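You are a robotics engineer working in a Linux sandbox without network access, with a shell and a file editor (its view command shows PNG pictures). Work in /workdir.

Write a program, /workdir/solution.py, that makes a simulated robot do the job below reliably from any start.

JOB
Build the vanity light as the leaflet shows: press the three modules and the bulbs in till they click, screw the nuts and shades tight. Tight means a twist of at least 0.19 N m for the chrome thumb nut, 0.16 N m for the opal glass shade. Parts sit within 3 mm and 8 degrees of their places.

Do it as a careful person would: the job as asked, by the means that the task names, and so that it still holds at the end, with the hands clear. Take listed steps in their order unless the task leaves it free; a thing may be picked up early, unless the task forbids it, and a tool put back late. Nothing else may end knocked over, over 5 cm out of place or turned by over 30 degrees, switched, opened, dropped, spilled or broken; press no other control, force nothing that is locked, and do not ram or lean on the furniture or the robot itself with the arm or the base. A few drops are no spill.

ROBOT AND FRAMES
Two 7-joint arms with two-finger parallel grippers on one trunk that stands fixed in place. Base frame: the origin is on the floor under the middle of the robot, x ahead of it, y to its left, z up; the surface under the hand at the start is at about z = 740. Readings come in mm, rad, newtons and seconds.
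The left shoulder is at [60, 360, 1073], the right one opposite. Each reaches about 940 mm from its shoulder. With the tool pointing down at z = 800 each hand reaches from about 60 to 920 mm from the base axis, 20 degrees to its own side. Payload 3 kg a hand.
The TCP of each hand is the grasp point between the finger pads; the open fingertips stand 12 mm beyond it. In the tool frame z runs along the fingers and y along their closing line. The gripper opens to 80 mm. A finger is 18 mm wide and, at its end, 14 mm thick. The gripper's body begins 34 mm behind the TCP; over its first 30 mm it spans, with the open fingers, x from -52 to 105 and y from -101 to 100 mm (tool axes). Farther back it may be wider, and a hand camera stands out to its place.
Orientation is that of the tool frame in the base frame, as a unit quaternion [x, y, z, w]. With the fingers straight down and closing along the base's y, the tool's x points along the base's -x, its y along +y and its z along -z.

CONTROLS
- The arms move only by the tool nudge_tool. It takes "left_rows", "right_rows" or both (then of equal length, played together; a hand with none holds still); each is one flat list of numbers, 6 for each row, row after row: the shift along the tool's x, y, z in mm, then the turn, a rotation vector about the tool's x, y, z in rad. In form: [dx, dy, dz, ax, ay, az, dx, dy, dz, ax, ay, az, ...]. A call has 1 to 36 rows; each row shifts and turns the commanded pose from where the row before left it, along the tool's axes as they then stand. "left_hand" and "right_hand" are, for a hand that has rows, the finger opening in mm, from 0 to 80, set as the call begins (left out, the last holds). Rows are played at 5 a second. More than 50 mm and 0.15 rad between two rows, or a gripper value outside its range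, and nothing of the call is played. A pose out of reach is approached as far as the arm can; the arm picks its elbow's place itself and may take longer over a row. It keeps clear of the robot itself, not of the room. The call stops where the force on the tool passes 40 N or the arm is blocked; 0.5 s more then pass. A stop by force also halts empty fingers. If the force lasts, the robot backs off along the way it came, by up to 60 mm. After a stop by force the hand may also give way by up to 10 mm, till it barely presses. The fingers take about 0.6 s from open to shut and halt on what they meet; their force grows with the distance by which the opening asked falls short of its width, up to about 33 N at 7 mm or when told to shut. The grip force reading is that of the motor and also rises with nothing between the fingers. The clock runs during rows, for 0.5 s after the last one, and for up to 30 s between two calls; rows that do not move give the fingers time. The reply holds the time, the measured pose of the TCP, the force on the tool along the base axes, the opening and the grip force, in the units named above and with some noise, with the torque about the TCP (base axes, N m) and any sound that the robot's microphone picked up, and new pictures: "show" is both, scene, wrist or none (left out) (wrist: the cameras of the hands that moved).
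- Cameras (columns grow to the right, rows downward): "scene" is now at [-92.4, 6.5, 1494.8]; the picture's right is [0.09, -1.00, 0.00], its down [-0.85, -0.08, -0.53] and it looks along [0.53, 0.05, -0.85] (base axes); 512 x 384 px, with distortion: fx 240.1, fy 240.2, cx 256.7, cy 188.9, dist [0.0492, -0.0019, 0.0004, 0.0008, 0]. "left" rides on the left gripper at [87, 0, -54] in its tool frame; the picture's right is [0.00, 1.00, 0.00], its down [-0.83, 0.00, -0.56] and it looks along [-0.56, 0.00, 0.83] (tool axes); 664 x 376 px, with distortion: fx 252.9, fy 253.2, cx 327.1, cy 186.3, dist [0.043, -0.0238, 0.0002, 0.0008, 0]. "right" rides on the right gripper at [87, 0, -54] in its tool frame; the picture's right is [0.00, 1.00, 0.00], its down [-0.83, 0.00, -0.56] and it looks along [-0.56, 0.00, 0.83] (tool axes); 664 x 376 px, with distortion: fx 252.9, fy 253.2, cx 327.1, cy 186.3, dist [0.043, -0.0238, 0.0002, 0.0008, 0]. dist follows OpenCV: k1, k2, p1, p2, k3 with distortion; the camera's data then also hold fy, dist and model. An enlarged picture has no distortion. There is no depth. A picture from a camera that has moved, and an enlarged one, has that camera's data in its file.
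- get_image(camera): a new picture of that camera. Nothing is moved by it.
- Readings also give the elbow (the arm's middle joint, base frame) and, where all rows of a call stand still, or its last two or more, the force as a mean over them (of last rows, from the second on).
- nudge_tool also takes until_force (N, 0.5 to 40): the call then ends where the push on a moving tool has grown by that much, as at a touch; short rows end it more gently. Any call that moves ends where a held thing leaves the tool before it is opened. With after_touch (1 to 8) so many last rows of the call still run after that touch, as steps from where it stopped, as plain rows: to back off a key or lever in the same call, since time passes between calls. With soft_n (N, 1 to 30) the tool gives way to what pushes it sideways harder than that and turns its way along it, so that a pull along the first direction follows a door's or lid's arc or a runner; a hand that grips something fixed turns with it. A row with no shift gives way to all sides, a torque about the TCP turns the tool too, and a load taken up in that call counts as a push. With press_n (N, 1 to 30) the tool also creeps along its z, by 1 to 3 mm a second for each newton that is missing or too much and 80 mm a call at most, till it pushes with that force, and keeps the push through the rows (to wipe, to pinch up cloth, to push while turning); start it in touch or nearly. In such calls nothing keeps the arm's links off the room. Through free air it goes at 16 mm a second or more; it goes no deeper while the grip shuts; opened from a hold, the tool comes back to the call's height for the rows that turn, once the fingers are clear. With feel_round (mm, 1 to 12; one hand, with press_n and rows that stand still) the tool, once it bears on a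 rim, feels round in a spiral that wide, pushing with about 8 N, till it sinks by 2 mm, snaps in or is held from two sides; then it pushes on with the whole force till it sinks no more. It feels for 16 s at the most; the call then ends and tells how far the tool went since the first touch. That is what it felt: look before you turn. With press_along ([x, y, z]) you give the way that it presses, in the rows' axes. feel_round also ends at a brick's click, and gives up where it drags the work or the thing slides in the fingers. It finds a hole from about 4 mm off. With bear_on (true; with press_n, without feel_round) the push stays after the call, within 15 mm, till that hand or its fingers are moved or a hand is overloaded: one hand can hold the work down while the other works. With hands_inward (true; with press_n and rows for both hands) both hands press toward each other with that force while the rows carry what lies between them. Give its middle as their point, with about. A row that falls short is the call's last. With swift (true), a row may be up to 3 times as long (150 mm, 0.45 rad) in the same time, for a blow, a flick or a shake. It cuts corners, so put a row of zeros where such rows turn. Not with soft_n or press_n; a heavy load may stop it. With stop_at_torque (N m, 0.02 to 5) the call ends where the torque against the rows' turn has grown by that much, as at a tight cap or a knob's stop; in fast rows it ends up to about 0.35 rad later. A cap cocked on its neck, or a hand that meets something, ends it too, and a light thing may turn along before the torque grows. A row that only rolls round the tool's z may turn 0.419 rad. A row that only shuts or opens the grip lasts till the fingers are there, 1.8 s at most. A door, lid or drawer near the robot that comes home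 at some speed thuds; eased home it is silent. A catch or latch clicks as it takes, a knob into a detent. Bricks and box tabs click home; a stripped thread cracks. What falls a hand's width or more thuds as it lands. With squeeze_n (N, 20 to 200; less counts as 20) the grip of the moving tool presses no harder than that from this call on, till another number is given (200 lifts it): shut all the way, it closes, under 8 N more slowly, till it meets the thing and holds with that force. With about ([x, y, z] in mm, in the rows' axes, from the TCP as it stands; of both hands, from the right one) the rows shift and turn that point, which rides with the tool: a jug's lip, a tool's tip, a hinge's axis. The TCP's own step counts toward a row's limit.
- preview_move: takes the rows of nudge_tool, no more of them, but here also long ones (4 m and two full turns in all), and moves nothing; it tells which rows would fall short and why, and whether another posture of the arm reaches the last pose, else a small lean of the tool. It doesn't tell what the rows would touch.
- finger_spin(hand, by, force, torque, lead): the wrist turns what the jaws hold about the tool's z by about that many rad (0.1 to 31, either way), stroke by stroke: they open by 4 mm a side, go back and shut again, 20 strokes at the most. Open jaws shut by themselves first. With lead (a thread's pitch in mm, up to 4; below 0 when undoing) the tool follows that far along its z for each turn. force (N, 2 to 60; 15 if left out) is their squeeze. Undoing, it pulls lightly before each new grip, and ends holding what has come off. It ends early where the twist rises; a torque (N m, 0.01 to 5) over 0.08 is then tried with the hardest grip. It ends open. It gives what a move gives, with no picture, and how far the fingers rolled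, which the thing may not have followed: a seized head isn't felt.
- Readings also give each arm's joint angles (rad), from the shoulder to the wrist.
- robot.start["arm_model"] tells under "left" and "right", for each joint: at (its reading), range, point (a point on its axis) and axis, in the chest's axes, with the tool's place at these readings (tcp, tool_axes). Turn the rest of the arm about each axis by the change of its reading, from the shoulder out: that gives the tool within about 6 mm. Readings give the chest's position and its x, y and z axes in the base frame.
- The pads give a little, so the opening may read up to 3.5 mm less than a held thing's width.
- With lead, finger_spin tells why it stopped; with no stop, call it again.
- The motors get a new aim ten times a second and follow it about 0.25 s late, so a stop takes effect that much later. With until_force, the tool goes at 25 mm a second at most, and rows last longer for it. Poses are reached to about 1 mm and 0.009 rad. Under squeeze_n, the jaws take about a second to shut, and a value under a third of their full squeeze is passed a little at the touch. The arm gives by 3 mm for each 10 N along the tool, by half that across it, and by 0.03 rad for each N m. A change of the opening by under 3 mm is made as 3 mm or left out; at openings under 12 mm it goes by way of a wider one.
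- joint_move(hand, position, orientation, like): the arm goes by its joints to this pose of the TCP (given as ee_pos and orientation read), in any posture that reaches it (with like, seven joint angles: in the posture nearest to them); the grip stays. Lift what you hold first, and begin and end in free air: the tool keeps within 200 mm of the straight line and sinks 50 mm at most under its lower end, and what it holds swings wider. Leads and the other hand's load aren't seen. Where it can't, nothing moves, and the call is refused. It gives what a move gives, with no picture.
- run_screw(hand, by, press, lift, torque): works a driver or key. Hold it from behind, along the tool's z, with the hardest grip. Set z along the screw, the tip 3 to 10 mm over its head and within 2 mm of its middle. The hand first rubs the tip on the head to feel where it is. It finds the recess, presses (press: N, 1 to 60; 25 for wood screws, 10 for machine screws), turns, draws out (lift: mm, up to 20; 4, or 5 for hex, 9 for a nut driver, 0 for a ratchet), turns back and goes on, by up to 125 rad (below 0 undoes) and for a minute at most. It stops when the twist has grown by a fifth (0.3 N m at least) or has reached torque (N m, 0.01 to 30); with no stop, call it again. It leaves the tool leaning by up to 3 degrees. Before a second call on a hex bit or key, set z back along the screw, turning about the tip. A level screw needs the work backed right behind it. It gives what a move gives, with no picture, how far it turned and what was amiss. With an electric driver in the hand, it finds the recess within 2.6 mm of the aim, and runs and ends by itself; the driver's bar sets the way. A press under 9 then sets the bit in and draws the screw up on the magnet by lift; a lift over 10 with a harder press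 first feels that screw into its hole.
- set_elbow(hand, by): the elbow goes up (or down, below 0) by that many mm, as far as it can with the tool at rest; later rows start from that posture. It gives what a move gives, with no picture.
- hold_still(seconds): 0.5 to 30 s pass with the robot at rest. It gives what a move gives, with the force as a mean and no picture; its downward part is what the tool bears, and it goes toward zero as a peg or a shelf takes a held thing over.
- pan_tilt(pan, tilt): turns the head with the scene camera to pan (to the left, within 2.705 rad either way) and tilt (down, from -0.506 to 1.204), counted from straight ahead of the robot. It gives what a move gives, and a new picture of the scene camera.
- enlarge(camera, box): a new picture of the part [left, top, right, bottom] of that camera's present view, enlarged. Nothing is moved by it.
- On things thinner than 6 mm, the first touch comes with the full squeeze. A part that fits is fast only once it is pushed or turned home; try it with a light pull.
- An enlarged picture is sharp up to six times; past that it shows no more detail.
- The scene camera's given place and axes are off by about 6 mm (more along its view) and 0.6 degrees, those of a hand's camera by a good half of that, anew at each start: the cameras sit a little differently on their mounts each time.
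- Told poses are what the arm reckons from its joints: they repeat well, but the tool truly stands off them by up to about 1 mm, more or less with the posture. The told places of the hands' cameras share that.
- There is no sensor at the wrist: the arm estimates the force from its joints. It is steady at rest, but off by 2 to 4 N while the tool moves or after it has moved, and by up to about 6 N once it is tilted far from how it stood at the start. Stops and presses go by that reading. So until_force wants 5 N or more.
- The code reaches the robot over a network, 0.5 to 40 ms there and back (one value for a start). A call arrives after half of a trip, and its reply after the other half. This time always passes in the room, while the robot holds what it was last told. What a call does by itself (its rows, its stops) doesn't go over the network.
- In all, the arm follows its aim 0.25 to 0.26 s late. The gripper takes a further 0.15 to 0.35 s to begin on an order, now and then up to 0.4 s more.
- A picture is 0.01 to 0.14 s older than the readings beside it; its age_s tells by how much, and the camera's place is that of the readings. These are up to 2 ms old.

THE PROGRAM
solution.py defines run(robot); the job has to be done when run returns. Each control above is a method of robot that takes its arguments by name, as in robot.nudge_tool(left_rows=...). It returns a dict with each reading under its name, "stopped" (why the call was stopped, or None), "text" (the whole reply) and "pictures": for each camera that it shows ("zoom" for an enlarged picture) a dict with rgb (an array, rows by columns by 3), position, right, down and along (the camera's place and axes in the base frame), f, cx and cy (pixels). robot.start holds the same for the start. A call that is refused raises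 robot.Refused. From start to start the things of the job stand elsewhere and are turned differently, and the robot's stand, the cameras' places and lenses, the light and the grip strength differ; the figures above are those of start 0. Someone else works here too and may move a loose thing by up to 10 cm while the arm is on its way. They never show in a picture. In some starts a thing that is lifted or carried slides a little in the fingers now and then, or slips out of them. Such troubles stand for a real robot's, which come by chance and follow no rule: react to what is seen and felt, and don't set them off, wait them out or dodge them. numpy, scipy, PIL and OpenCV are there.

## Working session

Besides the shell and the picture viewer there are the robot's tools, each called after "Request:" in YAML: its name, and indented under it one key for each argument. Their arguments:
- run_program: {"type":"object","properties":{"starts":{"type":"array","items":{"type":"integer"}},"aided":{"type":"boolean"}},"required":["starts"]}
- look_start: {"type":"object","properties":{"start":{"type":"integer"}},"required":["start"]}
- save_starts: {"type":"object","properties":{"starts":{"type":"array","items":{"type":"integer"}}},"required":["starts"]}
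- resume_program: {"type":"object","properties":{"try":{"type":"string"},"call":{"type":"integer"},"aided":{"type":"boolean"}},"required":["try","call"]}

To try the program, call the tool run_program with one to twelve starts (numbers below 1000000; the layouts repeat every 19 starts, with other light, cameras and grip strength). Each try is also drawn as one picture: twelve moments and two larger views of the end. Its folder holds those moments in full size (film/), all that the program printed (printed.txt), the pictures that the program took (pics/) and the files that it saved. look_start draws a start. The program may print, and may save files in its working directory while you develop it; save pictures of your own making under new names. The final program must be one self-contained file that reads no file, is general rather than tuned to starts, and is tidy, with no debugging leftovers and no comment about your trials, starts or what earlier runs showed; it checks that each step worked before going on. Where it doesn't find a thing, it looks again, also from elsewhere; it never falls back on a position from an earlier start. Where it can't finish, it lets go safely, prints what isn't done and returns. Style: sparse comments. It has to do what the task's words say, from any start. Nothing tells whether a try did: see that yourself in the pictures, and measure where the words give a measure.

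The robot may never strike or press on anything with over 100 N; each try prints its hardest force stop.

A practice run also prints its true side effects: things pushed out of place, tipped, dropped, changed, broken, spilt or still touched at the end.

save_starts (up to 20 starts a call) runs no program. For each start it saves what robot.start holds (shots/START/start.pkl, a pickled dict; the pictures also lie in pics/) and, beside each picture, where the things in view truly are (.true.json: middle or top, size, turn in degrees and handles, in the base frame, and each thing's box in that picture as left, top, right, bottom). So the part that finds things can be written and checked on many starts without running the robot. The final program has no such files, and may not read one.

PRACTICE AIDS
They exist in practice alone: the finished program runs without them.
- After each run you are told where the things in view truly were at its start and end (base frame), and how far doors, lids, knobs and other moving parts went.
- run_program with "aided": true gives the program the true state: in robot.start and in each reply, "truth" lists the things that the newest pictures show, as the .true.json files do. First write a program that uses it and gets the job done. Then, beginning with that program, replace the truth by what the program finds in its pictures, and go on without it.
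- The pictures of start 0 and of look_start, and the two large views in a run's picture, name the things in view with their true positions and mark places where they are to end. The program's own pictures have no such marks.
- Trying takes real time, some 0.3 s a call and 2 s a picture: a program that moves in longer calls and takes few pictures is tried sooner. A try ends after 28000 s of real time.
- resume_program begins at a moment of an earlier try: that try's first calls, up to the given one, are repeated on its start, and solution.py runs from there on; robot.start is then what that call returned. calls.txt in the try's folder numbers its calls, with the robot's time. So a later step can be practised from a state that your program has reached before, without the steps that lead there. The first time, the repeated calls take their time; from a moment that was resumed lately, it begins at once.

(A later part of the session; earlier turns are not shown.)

```bash
cd /workdir/dev && cat p2_motion.py p3_bench.py
```

```text
# ---------------------------------------------------------------- arms

CAMERA = np.array([87.0, 0.0, -54.0])
CAMERA_AXES = np.array([[0, 1, 0], [-0.827, 0, -0.563], [-0.563, 0, 0.827]]).T
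FINGERTIP = 12.0
LINKS = np.array([(0, 0, 0), (0, 0, 0), (82.5, 0, 316), (-82.5, 0, 384), (0, 0, 0), (-88, 0, 207), (0, 0, 0)])
JOINT_RANGES = np.array([(-2.8, 2.8), (-1.7, 1.7), (-2.8, 2.8), (0.1, 3.1), (-2.8, 2.8), (0.05, 2.6), (-3.6, 2.03)])
STRETCH = 215, 708
WRIST_ROLLS = np.radians(np.linspace(-226, 134, 121))
PALM = np.vstack([solid((-23, 23), (-101, 101), (-34, -40)), solid((-31, 31), (-101, 101), (-42, -95)),
                  solid((-52, -28), (-18, 18), (-44, -84)), solid((78, 112), (-23, 23), (-45, -82)),
                  lathe(*[(-back, 55) for back in range(100, 300, 28)])])
FINGER = np.vstack([solid((-half, half), (0, thick), (z, z), 6)
                    for z, half, thick in ((12, 9, 14), (2, 9, 15), (-8, 10, 17), (-20, 12, 22), (-32, 14, 27))])


@dataclass(frozen=True, eq=False)
class Pose:
    """A place of the TCP. The camera trails the yaw; a positive tilt lowers its side."""
    pos: np.ndarray
    yaw: float = 0.0
    tilt: float = 0.0

    @cached_property
    def axes(self):
        ahead, (c, s, _) = heading(self.yaw), heading(self.tilt)
        return np.array([-ahead * c - UP * s, heading(self.yaw + 90), ahead * s - UP * c]).T

    def world(self, points):
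        return points @ self.axes.T + self.pos

    def at(self, z):
        return replace(self, pos=at_height(self.pos, z))

    def raised(self, by):
        return self.at(self.pos[2] + by)

    def by_point(self, point):
        """The pose that brings a point of the tool frame to where the TCP is now."""
        return replace(self, pos=self.world(-np.asarray(point)))

    def toward(self, other, step, bend):
        """Poses on the way to another, at most step and bend apart."""
        turns = wrap(other.yaw - self.yaw), other.tilt - self.tilt
        n = max(math.ceil(max(math.dist(self.pos, other.pos) / step, math.hypot(*turns) / bend) - 1e-6), 1)
        return [Pose(self.pos + (other.pos - self.pos) * t, self.yaw + turns[0] * t, self.tilt + turns[1] * t)
                for t in np.linspace(0, 1, n + 1)[1:]]


@dataclass
class Load:
    """A held thing, with its middle and axes in the tool frame."""
    thing: Thing
    offset: np.ndarray
    axes: np.ndarray
    gap: float = 0.0

    @classmethod
    def taken(cls, thing, pose):
        square = wrap(thing.yaw - pose.yaw, 90)
        return cls(thing, (thing.pos - pose.pos) @ pose.axes * (1, 0, 1),
                   pose.axes.T @ turn([0, 0, thing.yaw - square]))

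    @property
    def points(self):
        return self.thing.form.body @ self.axes.T + self.offset


def hand_points(opening, load=None):
    finger = FINGER + (0, opening / 2, 0)
    return np.vstack([PALM, finger, finger * (1, -1, 1)] + ([load.points] if load else []))


class Arm:
    def __init__(self, robot, name):
        self.robot, self.name = robot, name
        self.side = 1 if name == "left" else -1
        self.shoulder = np.array(robot.start["chest position"]) + (60, 360 * self.side, 0)
        self.home = Pose(np.array([400.0, 450.0 * self.side, 1380.0]))
        self.lens = {key: robot.start["pictures"][name][key] for key in ("f", "cx", "cy")}
        self.frame = np.array(robot.start["pictures"][name]["rgb"].shape[1::-1])
        self.mount, self.calibrated, self.green = np.zeros(6), False, None
        self.load, self.lost, self.sounds = None, None, []
        self.reply = robot.start
        self.aim = self.sensed()
        self.update(1.0)

    def read(self, key):
        return self.reply[f"{self.name}_{key}"]

    @property
    def gap(self):
        return self.read("finger_gap")

    def sensed(self):
        return np.array(self.read("ee_pos"), float), Rotation.from_quat(self.read("orientation")).as_matrix()

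    @staticmethod
    def as_pose(pos, axes):
        yaw = wrap(bearing(axes[:, 1]) - 90)
        return Pose(pos, yaw, math.degrees(math.atan2(axes[:, 2] @ heading(yaw), -axes[2, 2])))

    @property
    def pose(self):
        return self.as_pose(*self.aim)

    @property
    def actual(self):
        return self.as_pose(*self.sensed())

    def update(self, share):
        """Draws the believed aim toward the readings, so that the next move makes up for the error."""
        (pos, axes), (aim, aimed) = self.sensed(), self.aim
        push = self.read("force")[2]
        pos = pos - UP * (0.33 * push if push > 4 else 0)
        self.aim = aim + share * (pos - aim), aimed @ turn(share * twist(aimed.T @ axes))

    def tool_at(self, angles):
        pos, axes = self.shoulder, np.eye(3)
        for joint, (angle, link) in enumerate(zip(np.degrees(angles), LINKS)):
            axes = axes @ turn((0, angle, 0) if joint % 2 else (0, 0, -self.side * angle))
            pos = pos + axes @ link
        return pos, axes

    def postures(self, pose, rolls):
        """Elbow-up joint angles for given rolls of the wrist, their stretch, and their skew from the pose."""
        x, y, z = pose.axes.T
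        cos, sin = np.cos(rolls)[:, None], self.side * np.sin(rolls)[:, None]
        pin, outward = cos * y - sin * x, -cos * x - sin * y
        wrist = pose.pos - LINKS[5, 2] * z + LINKS[5, 0] * outward - self.shoulder
        stretch, (upper, fore) = np.linalg.norm(wrist, axis=1), np.linalg.norm(LINKS[2:4], axis=1)
        azimuth, slope = np.arctan2(wrist[:, 1], wrist[:, 0]), np.arccos(wrist[:, 2] / stretch)
        lean, droop = (slope + sign * np.arccos(np.clip((a * a + stretch ** 2 - b * b) / (2 * a * stretch), -1, 1))
                       - math.atan2(link[0], link[2])
                       for sign, a, b, link in ((-1, upper, fore, LINKS[2]), (1, fore, upper, LINKS[3])))
        level = np.c_[-np.sin(azimuth), np.cos(azimuth), 0 * azimuth]
        forearm = np.c_[np.sin(droop) * np.cos(azimuth), np.sin(droop) * np.sin(azimuth), np.cos(droop)]
        swivel = np.arctan2((np.cross(pin, level) * forearm).sum(1), (pin * level).sum(1))
        bend = np.arctan2((forearm * outward).sum(1), forearm @ z)
        angles = np.c_[-self.side * azimuth, lean, 0 * lean, droop - lean, self.side * swivel, bend, rolls]
        return angles, stretch, (forearm * pin).sum(1)

    def posture(self, pose):
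        """The joint angles for a pose, and how far inside the arm's reach it lies; below 0 it is outside."""
        skew = self.postures(pose, WRIST_ROLLS)[2]
        roots = [np.interp(0, *zip(*sorted(zip(skew[k:k + 2], WRIST_ROLLS[k:k + 2]))))
                 for k in np.flatnonzero(skew[:-1] * skew[1:] <= 0)]
        angles, stretch, _ = self.postures(pose, np.array(roots or [WRIST_ROLLS[0]]))
        spare = np.minimum(angles - JOINT_RANGES[:, 0], JOINT_RANGES[:, 1] - angles).min(1)
        ease = np.min([170 * spare, stretch - STRETCH[0], STRETCH[1] - stretch], 0)
        return angles[ease.argmax()], ease.max()

    def ease(self, pose):
        """How far inside the arm's reach a pose and the way down to it lie."""
        beyond = math.dist(pose.world(-LINKS[5] * UP), self.shoulder) + LINKS[5, 0] - STRETCH[1]
        if beyond > 0:
            return -beyond
        return min(self.posture(pose.at(z))[1] for z in {max(pose.pos[2], level) for level in (0, 880, 980)})

    def rows(self, poses, step, bend):
        rows, last, (pos, axes) = [], self.pose, self.aim
        for pose in poses:
            for p in last.toward(pose, step, bend):
                rotation = twist(axes.T @ p.axes)
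                n = math.ceil(np.linalg.norm(rotation) / (1.1 * bend) + 1e-9)
                for _ in range(n):
                    rows.append(np.r_[(p.pos - pos) @ axes / n, np.radians(rotation) / n])
                    axes = axes @ turn(rotation / n)
                pos, axes = p.pos, p.axes
            last = pose
        return rows

    def call(self, control, **arguments):
        self.reply = control(**arguments)
        if self.reply.get("heard"):
            self.sounds.append(str(self.reply["heard"]))
        return self.reply["stopped"]

    def move(self, *poses, step=44.0, rest=1, opening=None, **options):
        """Goes through poses in straight lines. Returns why it stopped early, if it did."""
        rows = self.rows(poses, step, 7.5) + [np.zeros(6)] * rest
        if opening is not None:
            options[f"{self.name}_hand"] = float(np.clip(opening, 0, 80))
        stopped = None
        while rows and not stopped:
            options[f"{self.name}_rows"], rows = np.ravel(rows[:36]).tolist(), rows[36:]
            stopped = self.call(self.robot.nudge_tool, **options)
        if poses:
            self.aim = poses[-1].pos, poses[-1].axes
        miss = math.dist(self.aim[0], self.sensed()[0])
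        self.update(1.0 if stopped or miss > 2 or "press_n" in options else 0.6 if poses else 0.0)
        self.check_load(stopped)
        return stopped

    def check_load(self, stopped):
        if self.load and ("left the tool" in (stopped or "") or self.gap < self.load.gap - 4
                          or self.read("grip_force") < 0.35):
            thing, middle = self.load.thing, self.actual.world(self.load.offset)
            self.load, self.lost = None, replace(thing, pos=at_height(middle, thing.pos[2]), failures=-2)
            raise Trouble(f"the {thing.kind} slipped out of the fingers")

    def go(self, *poses, **options):
        """A move through free air."""
        stopped = self.move(*poses, **options)
        if stopped or math.dist(poses[-1].pos, self.actual.pos) > 15:
            raise Trouble(f"the {self.name} arm did not get through: {stopped or 'out of reach'}")

    def creep(self, pose, step=5.0, force=7.0):
        """Moves slowly to a pose and tells whether the tool touched something on the way."""
        return bool(self.move(pose, step=step, until_force=force))

    def swing(self, postures):
        """Goes by the joints through postures. Tells whether the robot found a way."""
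        for angles in postures:
            pos, axes = self.tool_at(angles)
            try:
                stopped = self.call(self.robot.joint_move, hand=self.name, position=pos.tolist(),
                                    orientation=Rotation.from_matrix(axes).as_quat().tolist(), like=angles.tolist())
            except self.robot.Refused:
                return False
            self.update(1.0)
            self.check_load(stopped)
            if stopped:
                raise Trouble(f"the {self.name} arm did not get through: {stopped}")
        return True

    def grip(self, opening):
        self.move(opening=opening, rest=3)

    def feel(self, radius, force):
        """Feels round for the hole that the held part has missed."""
        self.move(rest=4, press_n=force, feel_round=radius)

    def press(self, most=33.0):
        """Presses down harder and harder, and tells whether something clicked."""
        start = self.pose
        for depth in np.arange(3.0, 20.0, 1.5):
            stopped = self.move(start.raised(-depth), step=1.5, rest=0)
            if stopped or self.clicked or self.read("force")[2] > most:
                break
        self.move(start.at(self.actual.pos[2] + 0.5), step=4)
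        return self.clicked

    @property
    def clicked(self):
        return any("snap" in sound or "click" in sound for sound in self.sounds)

    def spin(self, angle, lead, torque):
        """Turns the held part along its thread. Returns the turn in rad and whether the torque was reached."""
        self.load = None
        stopped = self.call(self.robot.finger_spin, hand=self.name, by=angle, force=20, torque=torque, lead=lead)
        self.update(1.0)
        return abs(self.reply.get("fingers rolled", 0.0)), "rose to the torque" in (stopped or "")

    def roll(self, angle):
        """Turns the tool about its z and returns the twist against it."""
        n = math.ceil(abs(angle) / 0.14)
        self.call(self.robot.nudge_tool, **{f"{self.name}_rows": [0, 0, 0, 0, 0, angle / n] * n + [0] * 12})
        self.update(1.0)
        return self.read("ft_torque")[2]

    def wring(self, enough):
        """Turns the part between the open fingers on with the hardest grip. Returns the highest twist met."""
        opening, highest = self.gap, 0.0
        self.roll(-0.7)
        idle = np.mean([self.roll(0.04) for _ in range(3)])
        self.grip(0)
        for _ in range(12):
            highest = max(highest, self.roll(0.04) - idle)
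            if highest >= enough:
                break
        self.grip(opening)
        return highest

    def snap(self, point, zoom, show_load=False):
        """An enlarged picture around a point, with the hand's own parts masked."""
        pos, axes = self.sensed()
        ray = ((point - pos) @ axes - CAMERA) @ CAMERA_AXES
        half = self.frame / 2 / max(zoom, 1.01)
        middle = ray[:2] / ray[2] * self.lens["f"] + (self.lens["cx"], self.lens["cy"])
        middle = np.clip(middle, half, self.frame - half)
        reply = self.robot.enlarge(camera=self.name, box=np.abs(np.r_[middle - half, middle + half].round(2)).tolist())
        view = View(reply["pictures"]["zoom"], self.mount, self.green)
        if self.green is None:
            self.green = view.green
        inner = self.gap / 2 - (0 if show_load else 2)
        finger = np.vstack([block((-11, 11), (inner, inner + 19), (13.5, -8)),
                            block((-15, 15), (inner, inner + 34), (-34,))])
        hidden = [finger, finger * (1, -1, 1)] + ([self.load.points] if self.load and not show_load else [])
        for points in hidden:
            view.hide(points @ axes.T + pos)
        return view


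# ---------------------------------------------------------------- the table

MARGINS = (2, 4, 6, 10, 16, 24)
TENT_SLOPE, TENT_HEIGHT, WALL_HEIGHT = 3.2, 275, 2000


def disc_kernel(radius):
    size = 2 * round(radius / CELL) + 1
    return cv2.getStructuringElement(cv2.MORPH_ELLIPSE, (size, size))


def morph(mask, operation, radius):
    return cv2.morphologyEx(np.uint8(mask), operation, disc_kernel(radius)) > 0


def cell_index(points):
    return tuple(np.clip(cell_of(points).round().astype(int), 0, np.array(GRID) - 1).T)


def footprint(points):
    mask = np.zeros(GRID, np.uint8)
    cv2.fillConvexPoly(mask, hull(cell_of(points)[:, ::-1]).round().astype(np.int32), 1)
    return mask > 0


class Relief:
    """The heights of all that stands on the table, grown sideways by several margins."""

    def __init__(self, heights):
        self.heights = heights
        self.grown = {margin: cv2.dilate(heights, disc_kernel(margin)) for margin in MARGINS}

    def clearance(self, points, margin):
        heights = self.grown[margin][cell_index(points)]
        return float(np.min(points[:, 2] - TABLE - heights - (heights > 0) * min(margin / 2, 6)))

    def room(self, points):
        """The widest margin that the points keep."""
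        kept = 0
        for margin in MARGINS:
            if self.clearance(points, margin) < 1:
                break
            kept = margin
        return kept


class Bench:
    """What is known of the table: the lamp, the loose parts, and the heights of everything else."""

    def __init__(self):
        self.lamp, self.covered = None, False
        self.posts = [(along, 13, SOCKET_TOP) for along in SOCKETS] + [(along, 4, STUD_TOP) for along in STUDS]
        self.things, self.wanted = [], {kind: COUNTS.get(kind, 1) for kind in FORMS if kind not in ("base", "lamp")}
        self.top, self.stale = np.zeros(GRID, bool), True
        self.clutter, self.tall = np.zeros(GRID, np.float32), np.zeros(GRID, bool)

    def lamp_blocks(self, margin=0.0):
        if self.lamp is None:
            return []
        slabs = [(220, 35, TABLE + 6), (210, 28, COVER_TOP) if self.covered else (130, 18, TABLE + 28)]
        shapes = [block((-a - margin, a + margin), (-b - margin, b + margin), (TABLE, top)) for a, b, top in slabs]
        shapes += [lathe((TABLE, r + margin), (top, r + margin)) + (along, 0, 0) for along, r, top in self.posts]
        return [shape @ turn([0, 0, self.lamp.yaw]).T + at_height(self.lamp.pos, 0) for shape in shapes]

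    def relief(self, without=None):
        depth = np.cumsum(cv2.dilate(np.uint8(self.tall), np.ones((1, 41), np.uint8)), 0, np.float32) * CELL
        tent = np.minimum(15 + TENT_SLOPE * depth, TENT_HEIGHT)
        heights = np.where(self.tall, tent, self.clutter)
        if self.top.any():
            beside, behind = ~self.top.any(0), np.flatnonzero(self.top.any(1))[-1] + 10
            heights[:, beside] = heights[behind:] = WALL_HEIGHT
        for body in self.lamp_blocks() + [t.body() for t in self.things if t is not without]:
            heights = np.maximum(heights, footprint(body) * np.float32(body[:, 2].max() - TABLE))
        return Relief(heights)

    def read_view(self, view):
        """The cells that a view shows as bare, as oak rack, as taken by something unknown, or hides by known things."""
        unknown = view.valid.copy()
        for body in self.lamp_blocks(4) + [t.body(4) for t in self.things]:
            view.fill(unknown, body, 0)
        unknown *= cv2.GaussianBlur(view.glaring * (1 - unknown), (0, 0), 16) < 0.02
        images = (view.map("table") * view.valid, view.map("oak") * unknown,
                  (1 - view.map("table")) * unknown, view.valid - unknown)
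        return [view.flat(image, TABLE + 2) > 0.6 for image in images]

    @staticmethod
    def levels(oak, taken):
        oak = morph(morph(oak, cv2.MORPH_OPEN, 2), cv2.MORPH_CLOSE, 7)
        other = taken & ~morph(oak, cv2.MORPH_DILATE, 4)
        unknown = morph(other, cv2.MORPH_OPEN, 7) | morph(other & ~morph(oak, cv2.MORPH_DILATE, 12), cv2.MORPH_OPEN, 4)
        return np.float32(np.select([unknown, morph(oak, cv2.MORPH_ERODE, 10), oak], [55, 26, 5.5], 0))

    def chart(self, views):
        """Maps the whole table from views that cover it."""
        bare, oak, taken, _ = np.any([self.read_view(view) for view in views], 0)
        self.top = footprint(np.argwhere(morph(bare, cv2.MORPH_OPEN, 10)) * CELL + CORNER)
        self.clutter = self.levels(oak & ~bare, taken & ~bare) * morph(self.top, cv2.MORPH_ERODE, 8)
        _, labels = cv2.connectedComponents(np.uint8(self.clutter > 50))
        wide = morph(self.clutter > 50, cv2.MORPH_OPEN, 44)
        self.tall = np.isin(labels, labels[wide]) & morph(wide, cv2.MORPH_DILATE, 100)

    def refresh(self, view, point, radius):
        """Maps the table anew around a point."""
        bare, oak, taken, known = self.read_view(view)
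        near = footprint(lathe((0, radius)) + point) & morph(self.top, cv2.MORPH_ERODE, 8)
        near &= ~morph(self.tall, cv2.MORPH_DILATE, 4) & (bare | oak | taken | known)
        self.clutter[near] = self.levels(oak, taken)[near]

    def gap_to_lamp(self, thing):
        local = np.abs((thing.pos - self.lamp.pos) @ turn([0, 0, self.lamp.yaw]))
        return math.hypot(max(local[0] - SOCKETS[-1], 0), local[1])

    def bears(self, points):
        return bool(self.top[cell_index(points)].all())

    def free_for(self, thing):
        """Whether a sighting can be a loose part: on the table, and not a piece of something known."""
        if not self.top[cell_index(thing.body())].any() or self.tall[cell_index(thing.pos)]:
            return False
        return not any(other.covers(thing.pos, 3) for other in [self.lamp] + self.things)

    def list_things(self, views):
        self.things = []
        for kind, count in self.wanted.items():
            seen = [thing for view in views for thing in detect(view, kind)] if count else []
            seen.sort(key=lambda thing: -thing.score)
            for thing in seen:
                if len(self.of_kind(kind)) < count and thing.score > 0.45 and self.free_for(thing):
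                    self.things.append(thing)

    def of_kind(self, kind):
        return [thing for thing in self.things if thing.kind == kind]

    def forget(self, thing):
        self.things = [other for other in self.things if other is not thing]

    def note(self, view, kind, point, radius):
        """Replaces the parts of a kind around a point by those that the view shows; returns the nearest."""
        stale = [t for t in self.of_kind(kind) if span(t.pos, point) < radius]
        self.things = [t for t in self.things if t not in stale]
        found = []
        for thing in detect(view, kind):
            if thing.score > 0.45 and span(thing.pos, point) < radius and self.free_for(thing):
                thing.failures = sum(t.failures for t in stale if span(t.pos, thing.pos) < 25)
                self.things.append(thing)
                found.append(thing)
        return min(found, key=lambda thing: span(thing.pos, point), default=None)

    def blotches(self):
        """The middles of small things that are seen but not recognised."""
        _, _, stats, middles = cv2.connectedComponentsWithStats(np.uint8(self.clutter > 50))
        areas = stats[:, cv2.CC_STAT_AREA] * CELL ** 2
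        return [cell_place(i, j, TABLE + 10) for (j, i), area in zip(middles, areas) if 150 < area < 9000]

    def free_places(self, relief, thing):
        """Places to put a thing down, the handiest first."""
        space = cv2.distanceTransform(np.uint8(relief.heights == 0), cv2.DIST_L2, 3) * CELL
        edge = cv2.distanceTransform(np.uint8(self.top), cv2.DIST_L2, 3) * CELL
        radius = min(thing.form.size[0] / 2, 45)
        places = []
        for i, j in product(range(0, GRID[0], 15), range(0, GRID[1], 15)):
            if space[i, j] > radius + 18 and edge[i, j] > radius + 40:
                place = cell_place(i, j, TABLE)
                cost = 0.2 * span(place, thing.pos) + 0.1 * span(place, self.lamp.pos)
                places.append((cost - min(space[i, j], 80) - 0.5 * min(edge[i, j], 130), place))
        return [place for _, place in sorted(places, key=lambda entry: entry[0])]
```

```bash
cd /workdir/dev && cat p4_cell.py
```

```text
# ---------------------------------------------------------------- looking, picking, putting down

STATIONS = {"left": ((600, 320, -10, 100), (320, 320, -20, 45)),
            "right": ((320, -370, -20, 45), (600, -370, -10, 100), (600, -10, -10, 100), (320, -10, -20, 45))}
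FROM_ABOVE = ((0, -18), (0.3, -5), (0.6, 10))
FROM_ASIDE = ((0.7, 0), (0.8, 15))
GRIP_OVER_TOP = {"cover": -1, "nut": -0.5, "ring": 2, "bulb": -2.5, "shade": -10}
ANY_TURN = range(0, 360, 15)
RING_GAP = 39.5
TRAVEL_FLOOR = TABLE + 160


@dataclass
class Plan:
    """A grip, and where the part is put down again if it first has to be moved or turned over."""
    arm: Arm
    grip: Pose
    width: float
    opening: float
    room: float
    worth: float
    place: Pose = None
    after: Thing = None


class Cell:
    """Both arms and what they know of the table."""

    def __init__(self, robot):
        self.arms = Arm(robot, "left"), Arm(robot, "right")
        self.bench = Bench()
        self.surveys = 0

    def other(self, arm):
        return self.arms[arm is self.arms[0]]

    def routes(self, arm, target, hand, relief):
        """Ways by the joints to a pose that keep the hand above the parts and off the leaflet and the walls."""
        def between(postures, step):
            return [a + (b - a) * t for a, b in zip(postures, postures[1:])
                    for t in np.linspace(0, 1, int(np.abs(b - a)[:6].max() / step + abs(b - a)[6] / step / 6) + 2)[1:]]

        def drawn_in(angles):
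            pose = arm.as_pose(*arm.tool_at(angles))
            near = arm.shoulder + 400 * heading(bearing(pose.pos - arm.shoulder))
            return arm.posture(replace(pose, pos=at_height(near, pose.pos[2] + 30)))[0]

        start, end = np.array(arm.read("joint angles")), arm.posture(target)[0]
        first, last = drawn_in(start), drawn_in(end)
        for margin, vias in product((24, 10, 2), ([], [(first + last) / 2], [first, last])):
            postures = [start, *vias, end]
            hands = (hand @ axes.T + pos for pos, axes in map(arm.tool_at, between(postures, 0.04)))
            if all(relief.clearance(points, margin) > 0 and points[:, 2].min() > TRAVEL_FLOOR - 30 for points in hands):
                yield between(postures, 1.3)

    def travel(self, arm, targets, opening=None, alone=True):
        """Rises, swings across and comes down to the first of the targets to which there is a way."""
        def lifted(pose, floor):
            return pose.raised(max(floor - pose.world(hand)[:, 2].min(), 0))

        if alone:
            self.park(self.other(arm))
        targets = list(islice(targets, 6))
        hand, relief = hand_points(max(arm.gap, opening or 0), arm.load), self.bench.relief()
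        for floor, target in product(TRAVEL_FLOOR + np.array([0, 70, 150]), targets):
            if lifted(arm.pose, floor).pos[2] > arm.pose.pos[2] + 5:
                arm.go(lifted(arm.pose, floor), step=25)
            if min(arm.ease(target), arm.ease(lifted(target, floor))) > -3:
                if any(map(arm.swing, islice(self.routes(arm, lifted(target, floor), hand, relief), 3))):
                    arm.go(target, step=25, opening=opening)
                    return target
        raise Trouble(f"the {arm.name} arm has no way to its goal")

    def park(self, arm):
        if math.dist(arm.pose.pos, arm.home.pos) > 30:
            self.travel(arm, [arm.home], alone=False)

    def roomy(self, arm, poses):
        """Those of the poses that the arm reaches with room to spare, in their order."""
        relief, hand = self.bench.relief(), hand_points(arm.gap, arm.load)
        return (pose for pose in poses if arm.ease(pose) > 8 and relief.clearance(pose.world(hand), 16) > 5)

    def look(self, arm, point, height, zoom, yaw, spread=180, leans=FROM_ABOVE):
        options = []
        for (back, tilt), turned, higher in product(leans, range(-spread, spread + 1, 30), (0, 70, 150)):
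            eye = point + (height + higher) * (UP - back * heading(yaw + turned))
            options.append((400 * back + 2 * higher + 0.5 * abs(turned),
                            Pose(eye, yaw + turned, tilt).by_point(CAMERA)))
        options.sort(key=lambda entry: entry[0])
        self.travel(arm, self.roomy(arm, [pose for _, pose in options]))
        return arm.snap(point, zoom * math.dist(arm.pose.world(CAMERA), point) / height)

    def overview(self):
        """Pictures of the whole table, each time from slightly different places."""
        shift = ((0, 0), (-40, 60), (30, -60))[self.surveys % 3]
        self.surveys += 1
        views = []
        for arm in self.arms:
            for x, y, tilt, ahead in STATIONS[arm.name]:
                eye = np.array([x + shift[0], y + shift[1], 1140.0])
                self.travel(arm, [Pose(eye, 0, tilt).by_point(CAMERA)], 80)
                views.append((arm, arm.snap(at_height(eye + (ahead, 0, 0), TABLE), 1.4)))
        return views

    def find_lamp(self, views):
        bench = self.bench
        seen = [thing for view in views for thing in detect(view, "lamp" if bench.covered else "base")]
        if bench.lamp:
            seen = [thing for thing in seen if span(thing.pos, bench.lamp.pos) < 130]
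        if not seen:
            raise Trouble("the lamp's base is not in sight")
        thing = max(seen, key=lambda thing: thing.score)
        yaw = bench.lamp.yaw + wrap(thing.yaw - bench.lamp.yaw, 180) if bench.lamp else thing.yaw
        bench.lamp = Thing(FORMS["base"][0], at_height(thing.pos, TABLE + 3), yaw)

    def calibrate(self, arm):
        lamp = self.bench.lamp
        views = []
        for turned, z in ((0, 930), (0, 840), (170, 840), (170, 930)):
            pose = Pose(lamp.point(0, z), wrap(lamp.yaw - 90, 180) - arm.side * turned)
            nearer = [replace(pose, pos=pose.pos + (0, arm.side * by, 0)) for by in (0, 50, 100)]
            self.travel(arm, [p for p in nearer if arm.ease(p) > 0])
            views.append(arm.snap(lamp.point(0, SOCKET_TOP), 1.3))
        arm.mount, lamp = calibrate(views, lamp)
        self.bench.lamp = max(lamp, replace(lamp, yaw=wrap(lamp.yaw + 180)), key=partial(red_frame, views))
        arm.calibrated = True

    def survey(self):
        """Finds the lamp and the loose parts, and maps the table."""
        sights = self.overview()
        views = [view for _, view in sights]
        self.find_lamp(views)
        for arm in reversed(self.arms):
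            if not arm.calibrated:
                self.calibrate(arm)
        for arm, view in sights:
            view.remount(arm.mount)
        self.bench.things = []
        self.bench.chart(views)
        self.bench.list_things(views)
        self.bench.chart(views)

    def measure_lamp(self, arm, along, sockets):
        """Corrects the lamp's place by the socket tops, as this arm sees them."""
        lamp = self.bench.lamp
        for first in (0.6 * along, along):
            poses = [Pose(lamp.point(u, z) + 35 * heading(lamp.yaw + turned), lamp.yaw + turned)
                     for u in (first, first + 70 * arm.side, first + 140 * arm.side)
                     for turned in (-90, 90) for z in (930, 970)]
            self.travel(arm, self.roomy(arm, poses))
            view = arm.snap(lamp.point(first, SOCKET_TOP), 1.3)
            discs = [(u, find_disc(view, lamp.point(u, SOCKET_TOP))) for u in sockets]
            discs = [(u, disc) for u, disc in discs if disc is not None]
            if len(discs) < min(2, len(sockets)):
                continue
            yaw = bearing(discs[-1][1] - discs[0][1]) if len(discs) > 1 else lamp.yaw
            middles = np.array([disc - u * heading(yaw) for u, disc in discs])
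            if np.ptp(middles, axis=0).max() < 2:
                middle = np.average(middles, 0, [1 / (abs(u - along) + 40) for u, _ in discs])
                self.bench.lamp = replace(lamp, pos=at_height(middle, lamp.pos[2]), yaw=yaw)
                return
        self.bench.stale = True
        raise Trouble("the sockets are not where they were")

    def sight(self, arm, kind, point, yaw):
        """Measures the part at a point from close by; looks around if it has gone."""
        height, zoom, radius = (300, 1.0, 120) if kind == "cover" else (190, 2.0, 45)
        for toward, leans in ((yaw, FROM_ABOVE), (yaw, FROM_ABOVE), (yaw if kind == "cover" else 0, FROM_ABOVE[1:])):
            view = self.look(arm, point, height, zoom, toward, leans=leans)
            thing = self.bench.note(view, kind, point, radius)
            self.bench.refresh(view, point, 130)
            if thing and span(thing.pos, point) < 25:
                return self.read_label(arm, thing, view) if kind in MODULES else thing
            if not thing:
                view = self.look(arm, point, 380, 1.3, 0, leans=leans)
                thing = self.bench.note(view, kind, point, 170)
                self.bench.refresh(view, point, 170)
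            if thing:
                point = thing.pos
            elif not any(span(point, blotch) < 40 for blotch in self.bench.blotches()):
                break
        return None

    def read_label(self, arm, thing, view):
        """Finds a module's printed face. One that does not lie flat gets a yaw with that face on its left."""
        length, width, height = np.array(thing.form.size) / 2
        across = heading(thing.yaw) * length
        if thing.form.rest == "flat":
            thing.face_up = print_on(view, thing.pos + UP * height, across, heading(thing.yaw + 90) * width) > 0.22
            return thing
        if abs(wrap(thing.yaw - 90 - bearing(thing.pos - arm.shoulder) + 45 * arm.side)) > 90:
            thing.yaw += 180
        view = self.look(arm, thing.pos, 140, 4, thing.yaw - 90, 30, FROM_ASIDE)
        if print_on(view, thing.pos + heading(thing.yaw + 90) * width, across, UP * height) < 0.4:
            thing.yaw += 180
        return thing

    def grips(self, thing, relief, arms, turns, tilts=(0,), ahead=0.0, z=None):
        """The grips on a thing that are in reach and have room."""
        if z is None:
            lying_shade = thing.kind == "shade" and thing.form.rest == "side"
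            z = max(thing.top + GRIP_OVER_TOP.get(thing.kind, 4) - 10 * lying_shade, TABLE + 14)
        for arm, turned, tilt, higher in product(arms, turns, tilts, (0, 3.8)):
            yaw, skew = thing.yaw + turned, abs(wrap(turned, 90)) if thing.form.period else 0
            width = thing.form.size[0 if abs(wrap(turned, 180)) > 45 else 1]
            grip = Pose(at_height(thing.pos + ahead * heading(yaw), z + higher), yaw, tilt)
            ease = min(arm.ease(grip), 40)
            for spare in (16, 9) if ease > 3 else ():
                opening = (width + 18 * heading(skew)[1]) / heading(skew)[0] + spare
                room = opening <= 80 and relief.room(grip.world(hand_points(opening)))
                if room:
                    worth = min(room, 12) + 0.4 * spare + ease / 5 - 2.5 * higher - abs(tilt - tilts[0]) / 2
                    worth -= span(arm.shoulder, grip.pos) / 80 + abs(wrap(yaw)) / 100 + skew / 4 + width / 8
                    yield Plan(arm, grip, width, opening, room, worth)

    def offers(self, thing, relief, wanted):
        """Grips by which a thing can be fitted, or else be turned the right way up."""
        if thing.kind == "shade" and thing.form.rest == "side":
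            return self.grips(thing, relief, self.arms, (0,), (20, 10), -22)
        if thing.kind in MODULES and not (thing.form.rest == "flat" and thing.face_up):
            return self.grips(thing, relief, self.arms, (-90,), (25, 18), -3, max(thing.pos[2] + 5, TABLE + 16.5))
        return wanted(thing, relief)

    def places(self, arm, load, grip, tilt, opening, relief):
        """Poses in which a load stands on a free part of the table."""
        hand = hand_points(opening, load)
        turns = sorted(range(-180, 180, 30), key=abs)
        for place, turned in product(self.bench.free_places(relief, load.thing)[:200], turns):
            pose = Pose(place, grip.yaw + turned, tilt).by_point(load.offset)
            pose = pose.raised(TABLE - pose.world(load.points)[:, 2].min())
            if (relief.room(pose.raised(4).world(hand)) >= 16 and self.bench.bears(pose.world(load.points))
                    and arm.ease(pose) > 25):
                yield pose

    def choose(self, thing, wanted, looker):
        """The best next move for a thing."""
        relief = self.bench.relief(without=thing)

        def best(plans):
            return sorted(plans, key=lambda plan: -plan.worth - 6 * (plan.arm is looker))[:6]

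        def put_down(plan, tilt, form):
            load = Load.taken(thing, plan.grip)
            for place in self.places(plan.arm, load, plan.grip, tilt, plan.opening, relief):
                after = Thing(form, at_height(place.world(load.offset), TABLE + form.size[2] / 2),
                              thing.yaw + place.yaw - plan.grip.yaw, face_up=thing.face_up or tilt != plan.grip.tilt)
                if any(p.room >= 10 and p.arm.ease(p.grip) > 25 for p in self.offers(after, relief, wanted)):
                    return replace(plan, place=place, after=after)
            return None

        for plan in best(self.offers(thing, relief, wanted)):
            if not plan.grip.tilt:
                return plan
            tilt = plan.grip.tilt * 0.8 - 86 if thing.kind == "shade" else -49
            plan = put_down(plan, tilt, next(form for form in FORMS[thing.kind] if form.rest == "flat"))
            if plan:
                return plan
        turns = [turned for turned in ANY_TURN if abs(wrap(turned, 90)) < (10 if thing.kind == "cover" else 40)]
        for plan in best(self.grips(thing, relief, self.arms, turns, (0, 15, -15, 30, -30))):
            plan = put_down(plan, plan.grip.tilt, thing.form)
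            if plan:
                return plan
        thing.failures += 1
        raise Trouble(f"there is no room to grip the {thing.kind}")

    def leads(self, kind, wanted):
        """Where to look for a part, the likeliest first: (arm, point, yaw)."""
        def nearest(point):
            return min(self.arms, key=lambda arm: span(arm.shoulder, point))

        for again in (False, True):
            if again:
                self.survey()
            ranked = []
            for thing in self.bench.of_kind(kind):
                plans = self.offers(thing, self.bench.relief(without=thing), wanted)
                plan = max(plans, key=lambda plan: plan.worth, default=None)
                arm = plan.arm if plan else nearest(thing.pos)
                yaw = thing.yaw + 90 if kind == "cover" else plan.grip.yaw if plan else 0
                worth = 100 * (thing.form.rest == "flat") - 150 * thing.failures - self.bench.gap_to_lamp(thing)
                ranked.append((-worth, (arm, thing.pos, yaw)))
            yield from (lead for _, lead in sorted(ranked, key=lambda entry: entry[0]))
            yield from ((nearest(point), point, 0) for point in self.bench.blotches()[:4])

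    def locate(self, kind, wanted):
        for arm, point, yaw in self.leads(kind, wanted):
            thing = self.sight(arm, kind, point, yaw)
            if thing:
                plan = self.choose(thing, wanted, arm)
                if plan.arm is arm:
                    return thing, plan
                thing = self.sight(plan.arm, kind, thing.pos, thing.yaw + 90 if kind == "cover" else plan.grip.yaw)
                if thing:
                    return thing, self.choose(thing, wanted, plan.arm)
        raise Trouble(f"no {kind} is in sight")

    def fetch(self, kind, wanted, before=None):
        """Picks up a part by one of the wanted grips, after moving it or turning it over if need be."""
        for _ in range(6):
            thing, plan = self.locate(kind, wanted)
            if before and not plan.place:
                before(plan.arm)
            self.pick(thing, plan)
            if not plan.place:
                return plan.arm
            self.put_down(plan.arm, [plan.place], plan.after)
        raise Trouble(f"the {kind} would not lie handily")

    def pick(self, thing, plan):
        arm, grip = plan.arm, plan.grip
        self.travel(arm, [grip.at(thing.top + 34)], plan.opening)
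        view = arm.snap(thing.pos, 2)
        if share_inside(view, thing.form.colour, thing.form.pieces, turn([0, 0, thing.yaw]), thing.pos) < 0.3:
            raise Trouble(f"the {thing.kind} has been moved")
        thing.failures += 1
        if arm.creep(grip.raised(8)) or arm.creep(grip, 3):
            raise Trouble(f"the fingers met something on their way to the {thing.kind}")
        load = Load.taken(thing, arm.actual)
        arm.grip(RING_GAP if thing.kind == "ring" else 0)
        if thing.kind != "ring" and abs(arm.gap + 1.2 - plan.width) > 2.6:
            arm.grip(plan.opening)
            raise Trouble(f"the fingers did not close on the {thing.kind}")
        arm.load = replace(load, gap=arm.gap)
        self.bench.forget(thing)
        arm.go(grip.raised(25), step=12)

    def put_down(self, arm, places, after):
        place = self.travel(arm, (place.raised(20) for place in places)).raised(-20)
        arm.creep(place.raised(-6), 3)
        middle = arm.actual.world(arm.load.offset)
        self.let_go(arm, 26 if after.kind == "shade" else 14)
        self.bench.things.append(replace(after, pos=at_height(middle, after.pos[2])))

    def let_go(self, arm, spare=10):
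        arm.load = None
        arm.grip(arm.gap + spare)
        arm.go(arm.pose.raised(40), step=15)

    def recover(self):
        """Puts down whatever is held, and looks at the table afresh if need be."""
        for arm in self.arms:
            if arm.load:
                thing, load = arm.load.thing, arm.load
                upright_bulb = thing.kind == "bulb" and abs(load.axes[2, 0]) > 0.7
                tilt = -50 if upright_bulb else math.degrees(math.atan2(load.axes[0, 2], -load.axes[2, 2]))
                self.put_down(arm, self.places(arm, load, arm.pose, tilt, arm.gap + 14, self.bench.relief()), thing)
            if arm.lost:
                self.bench.things.append(arm.lost)
                arm.lost = None
        if self.bench.stale:
            self.survey()
            self.bench.stale = False
```

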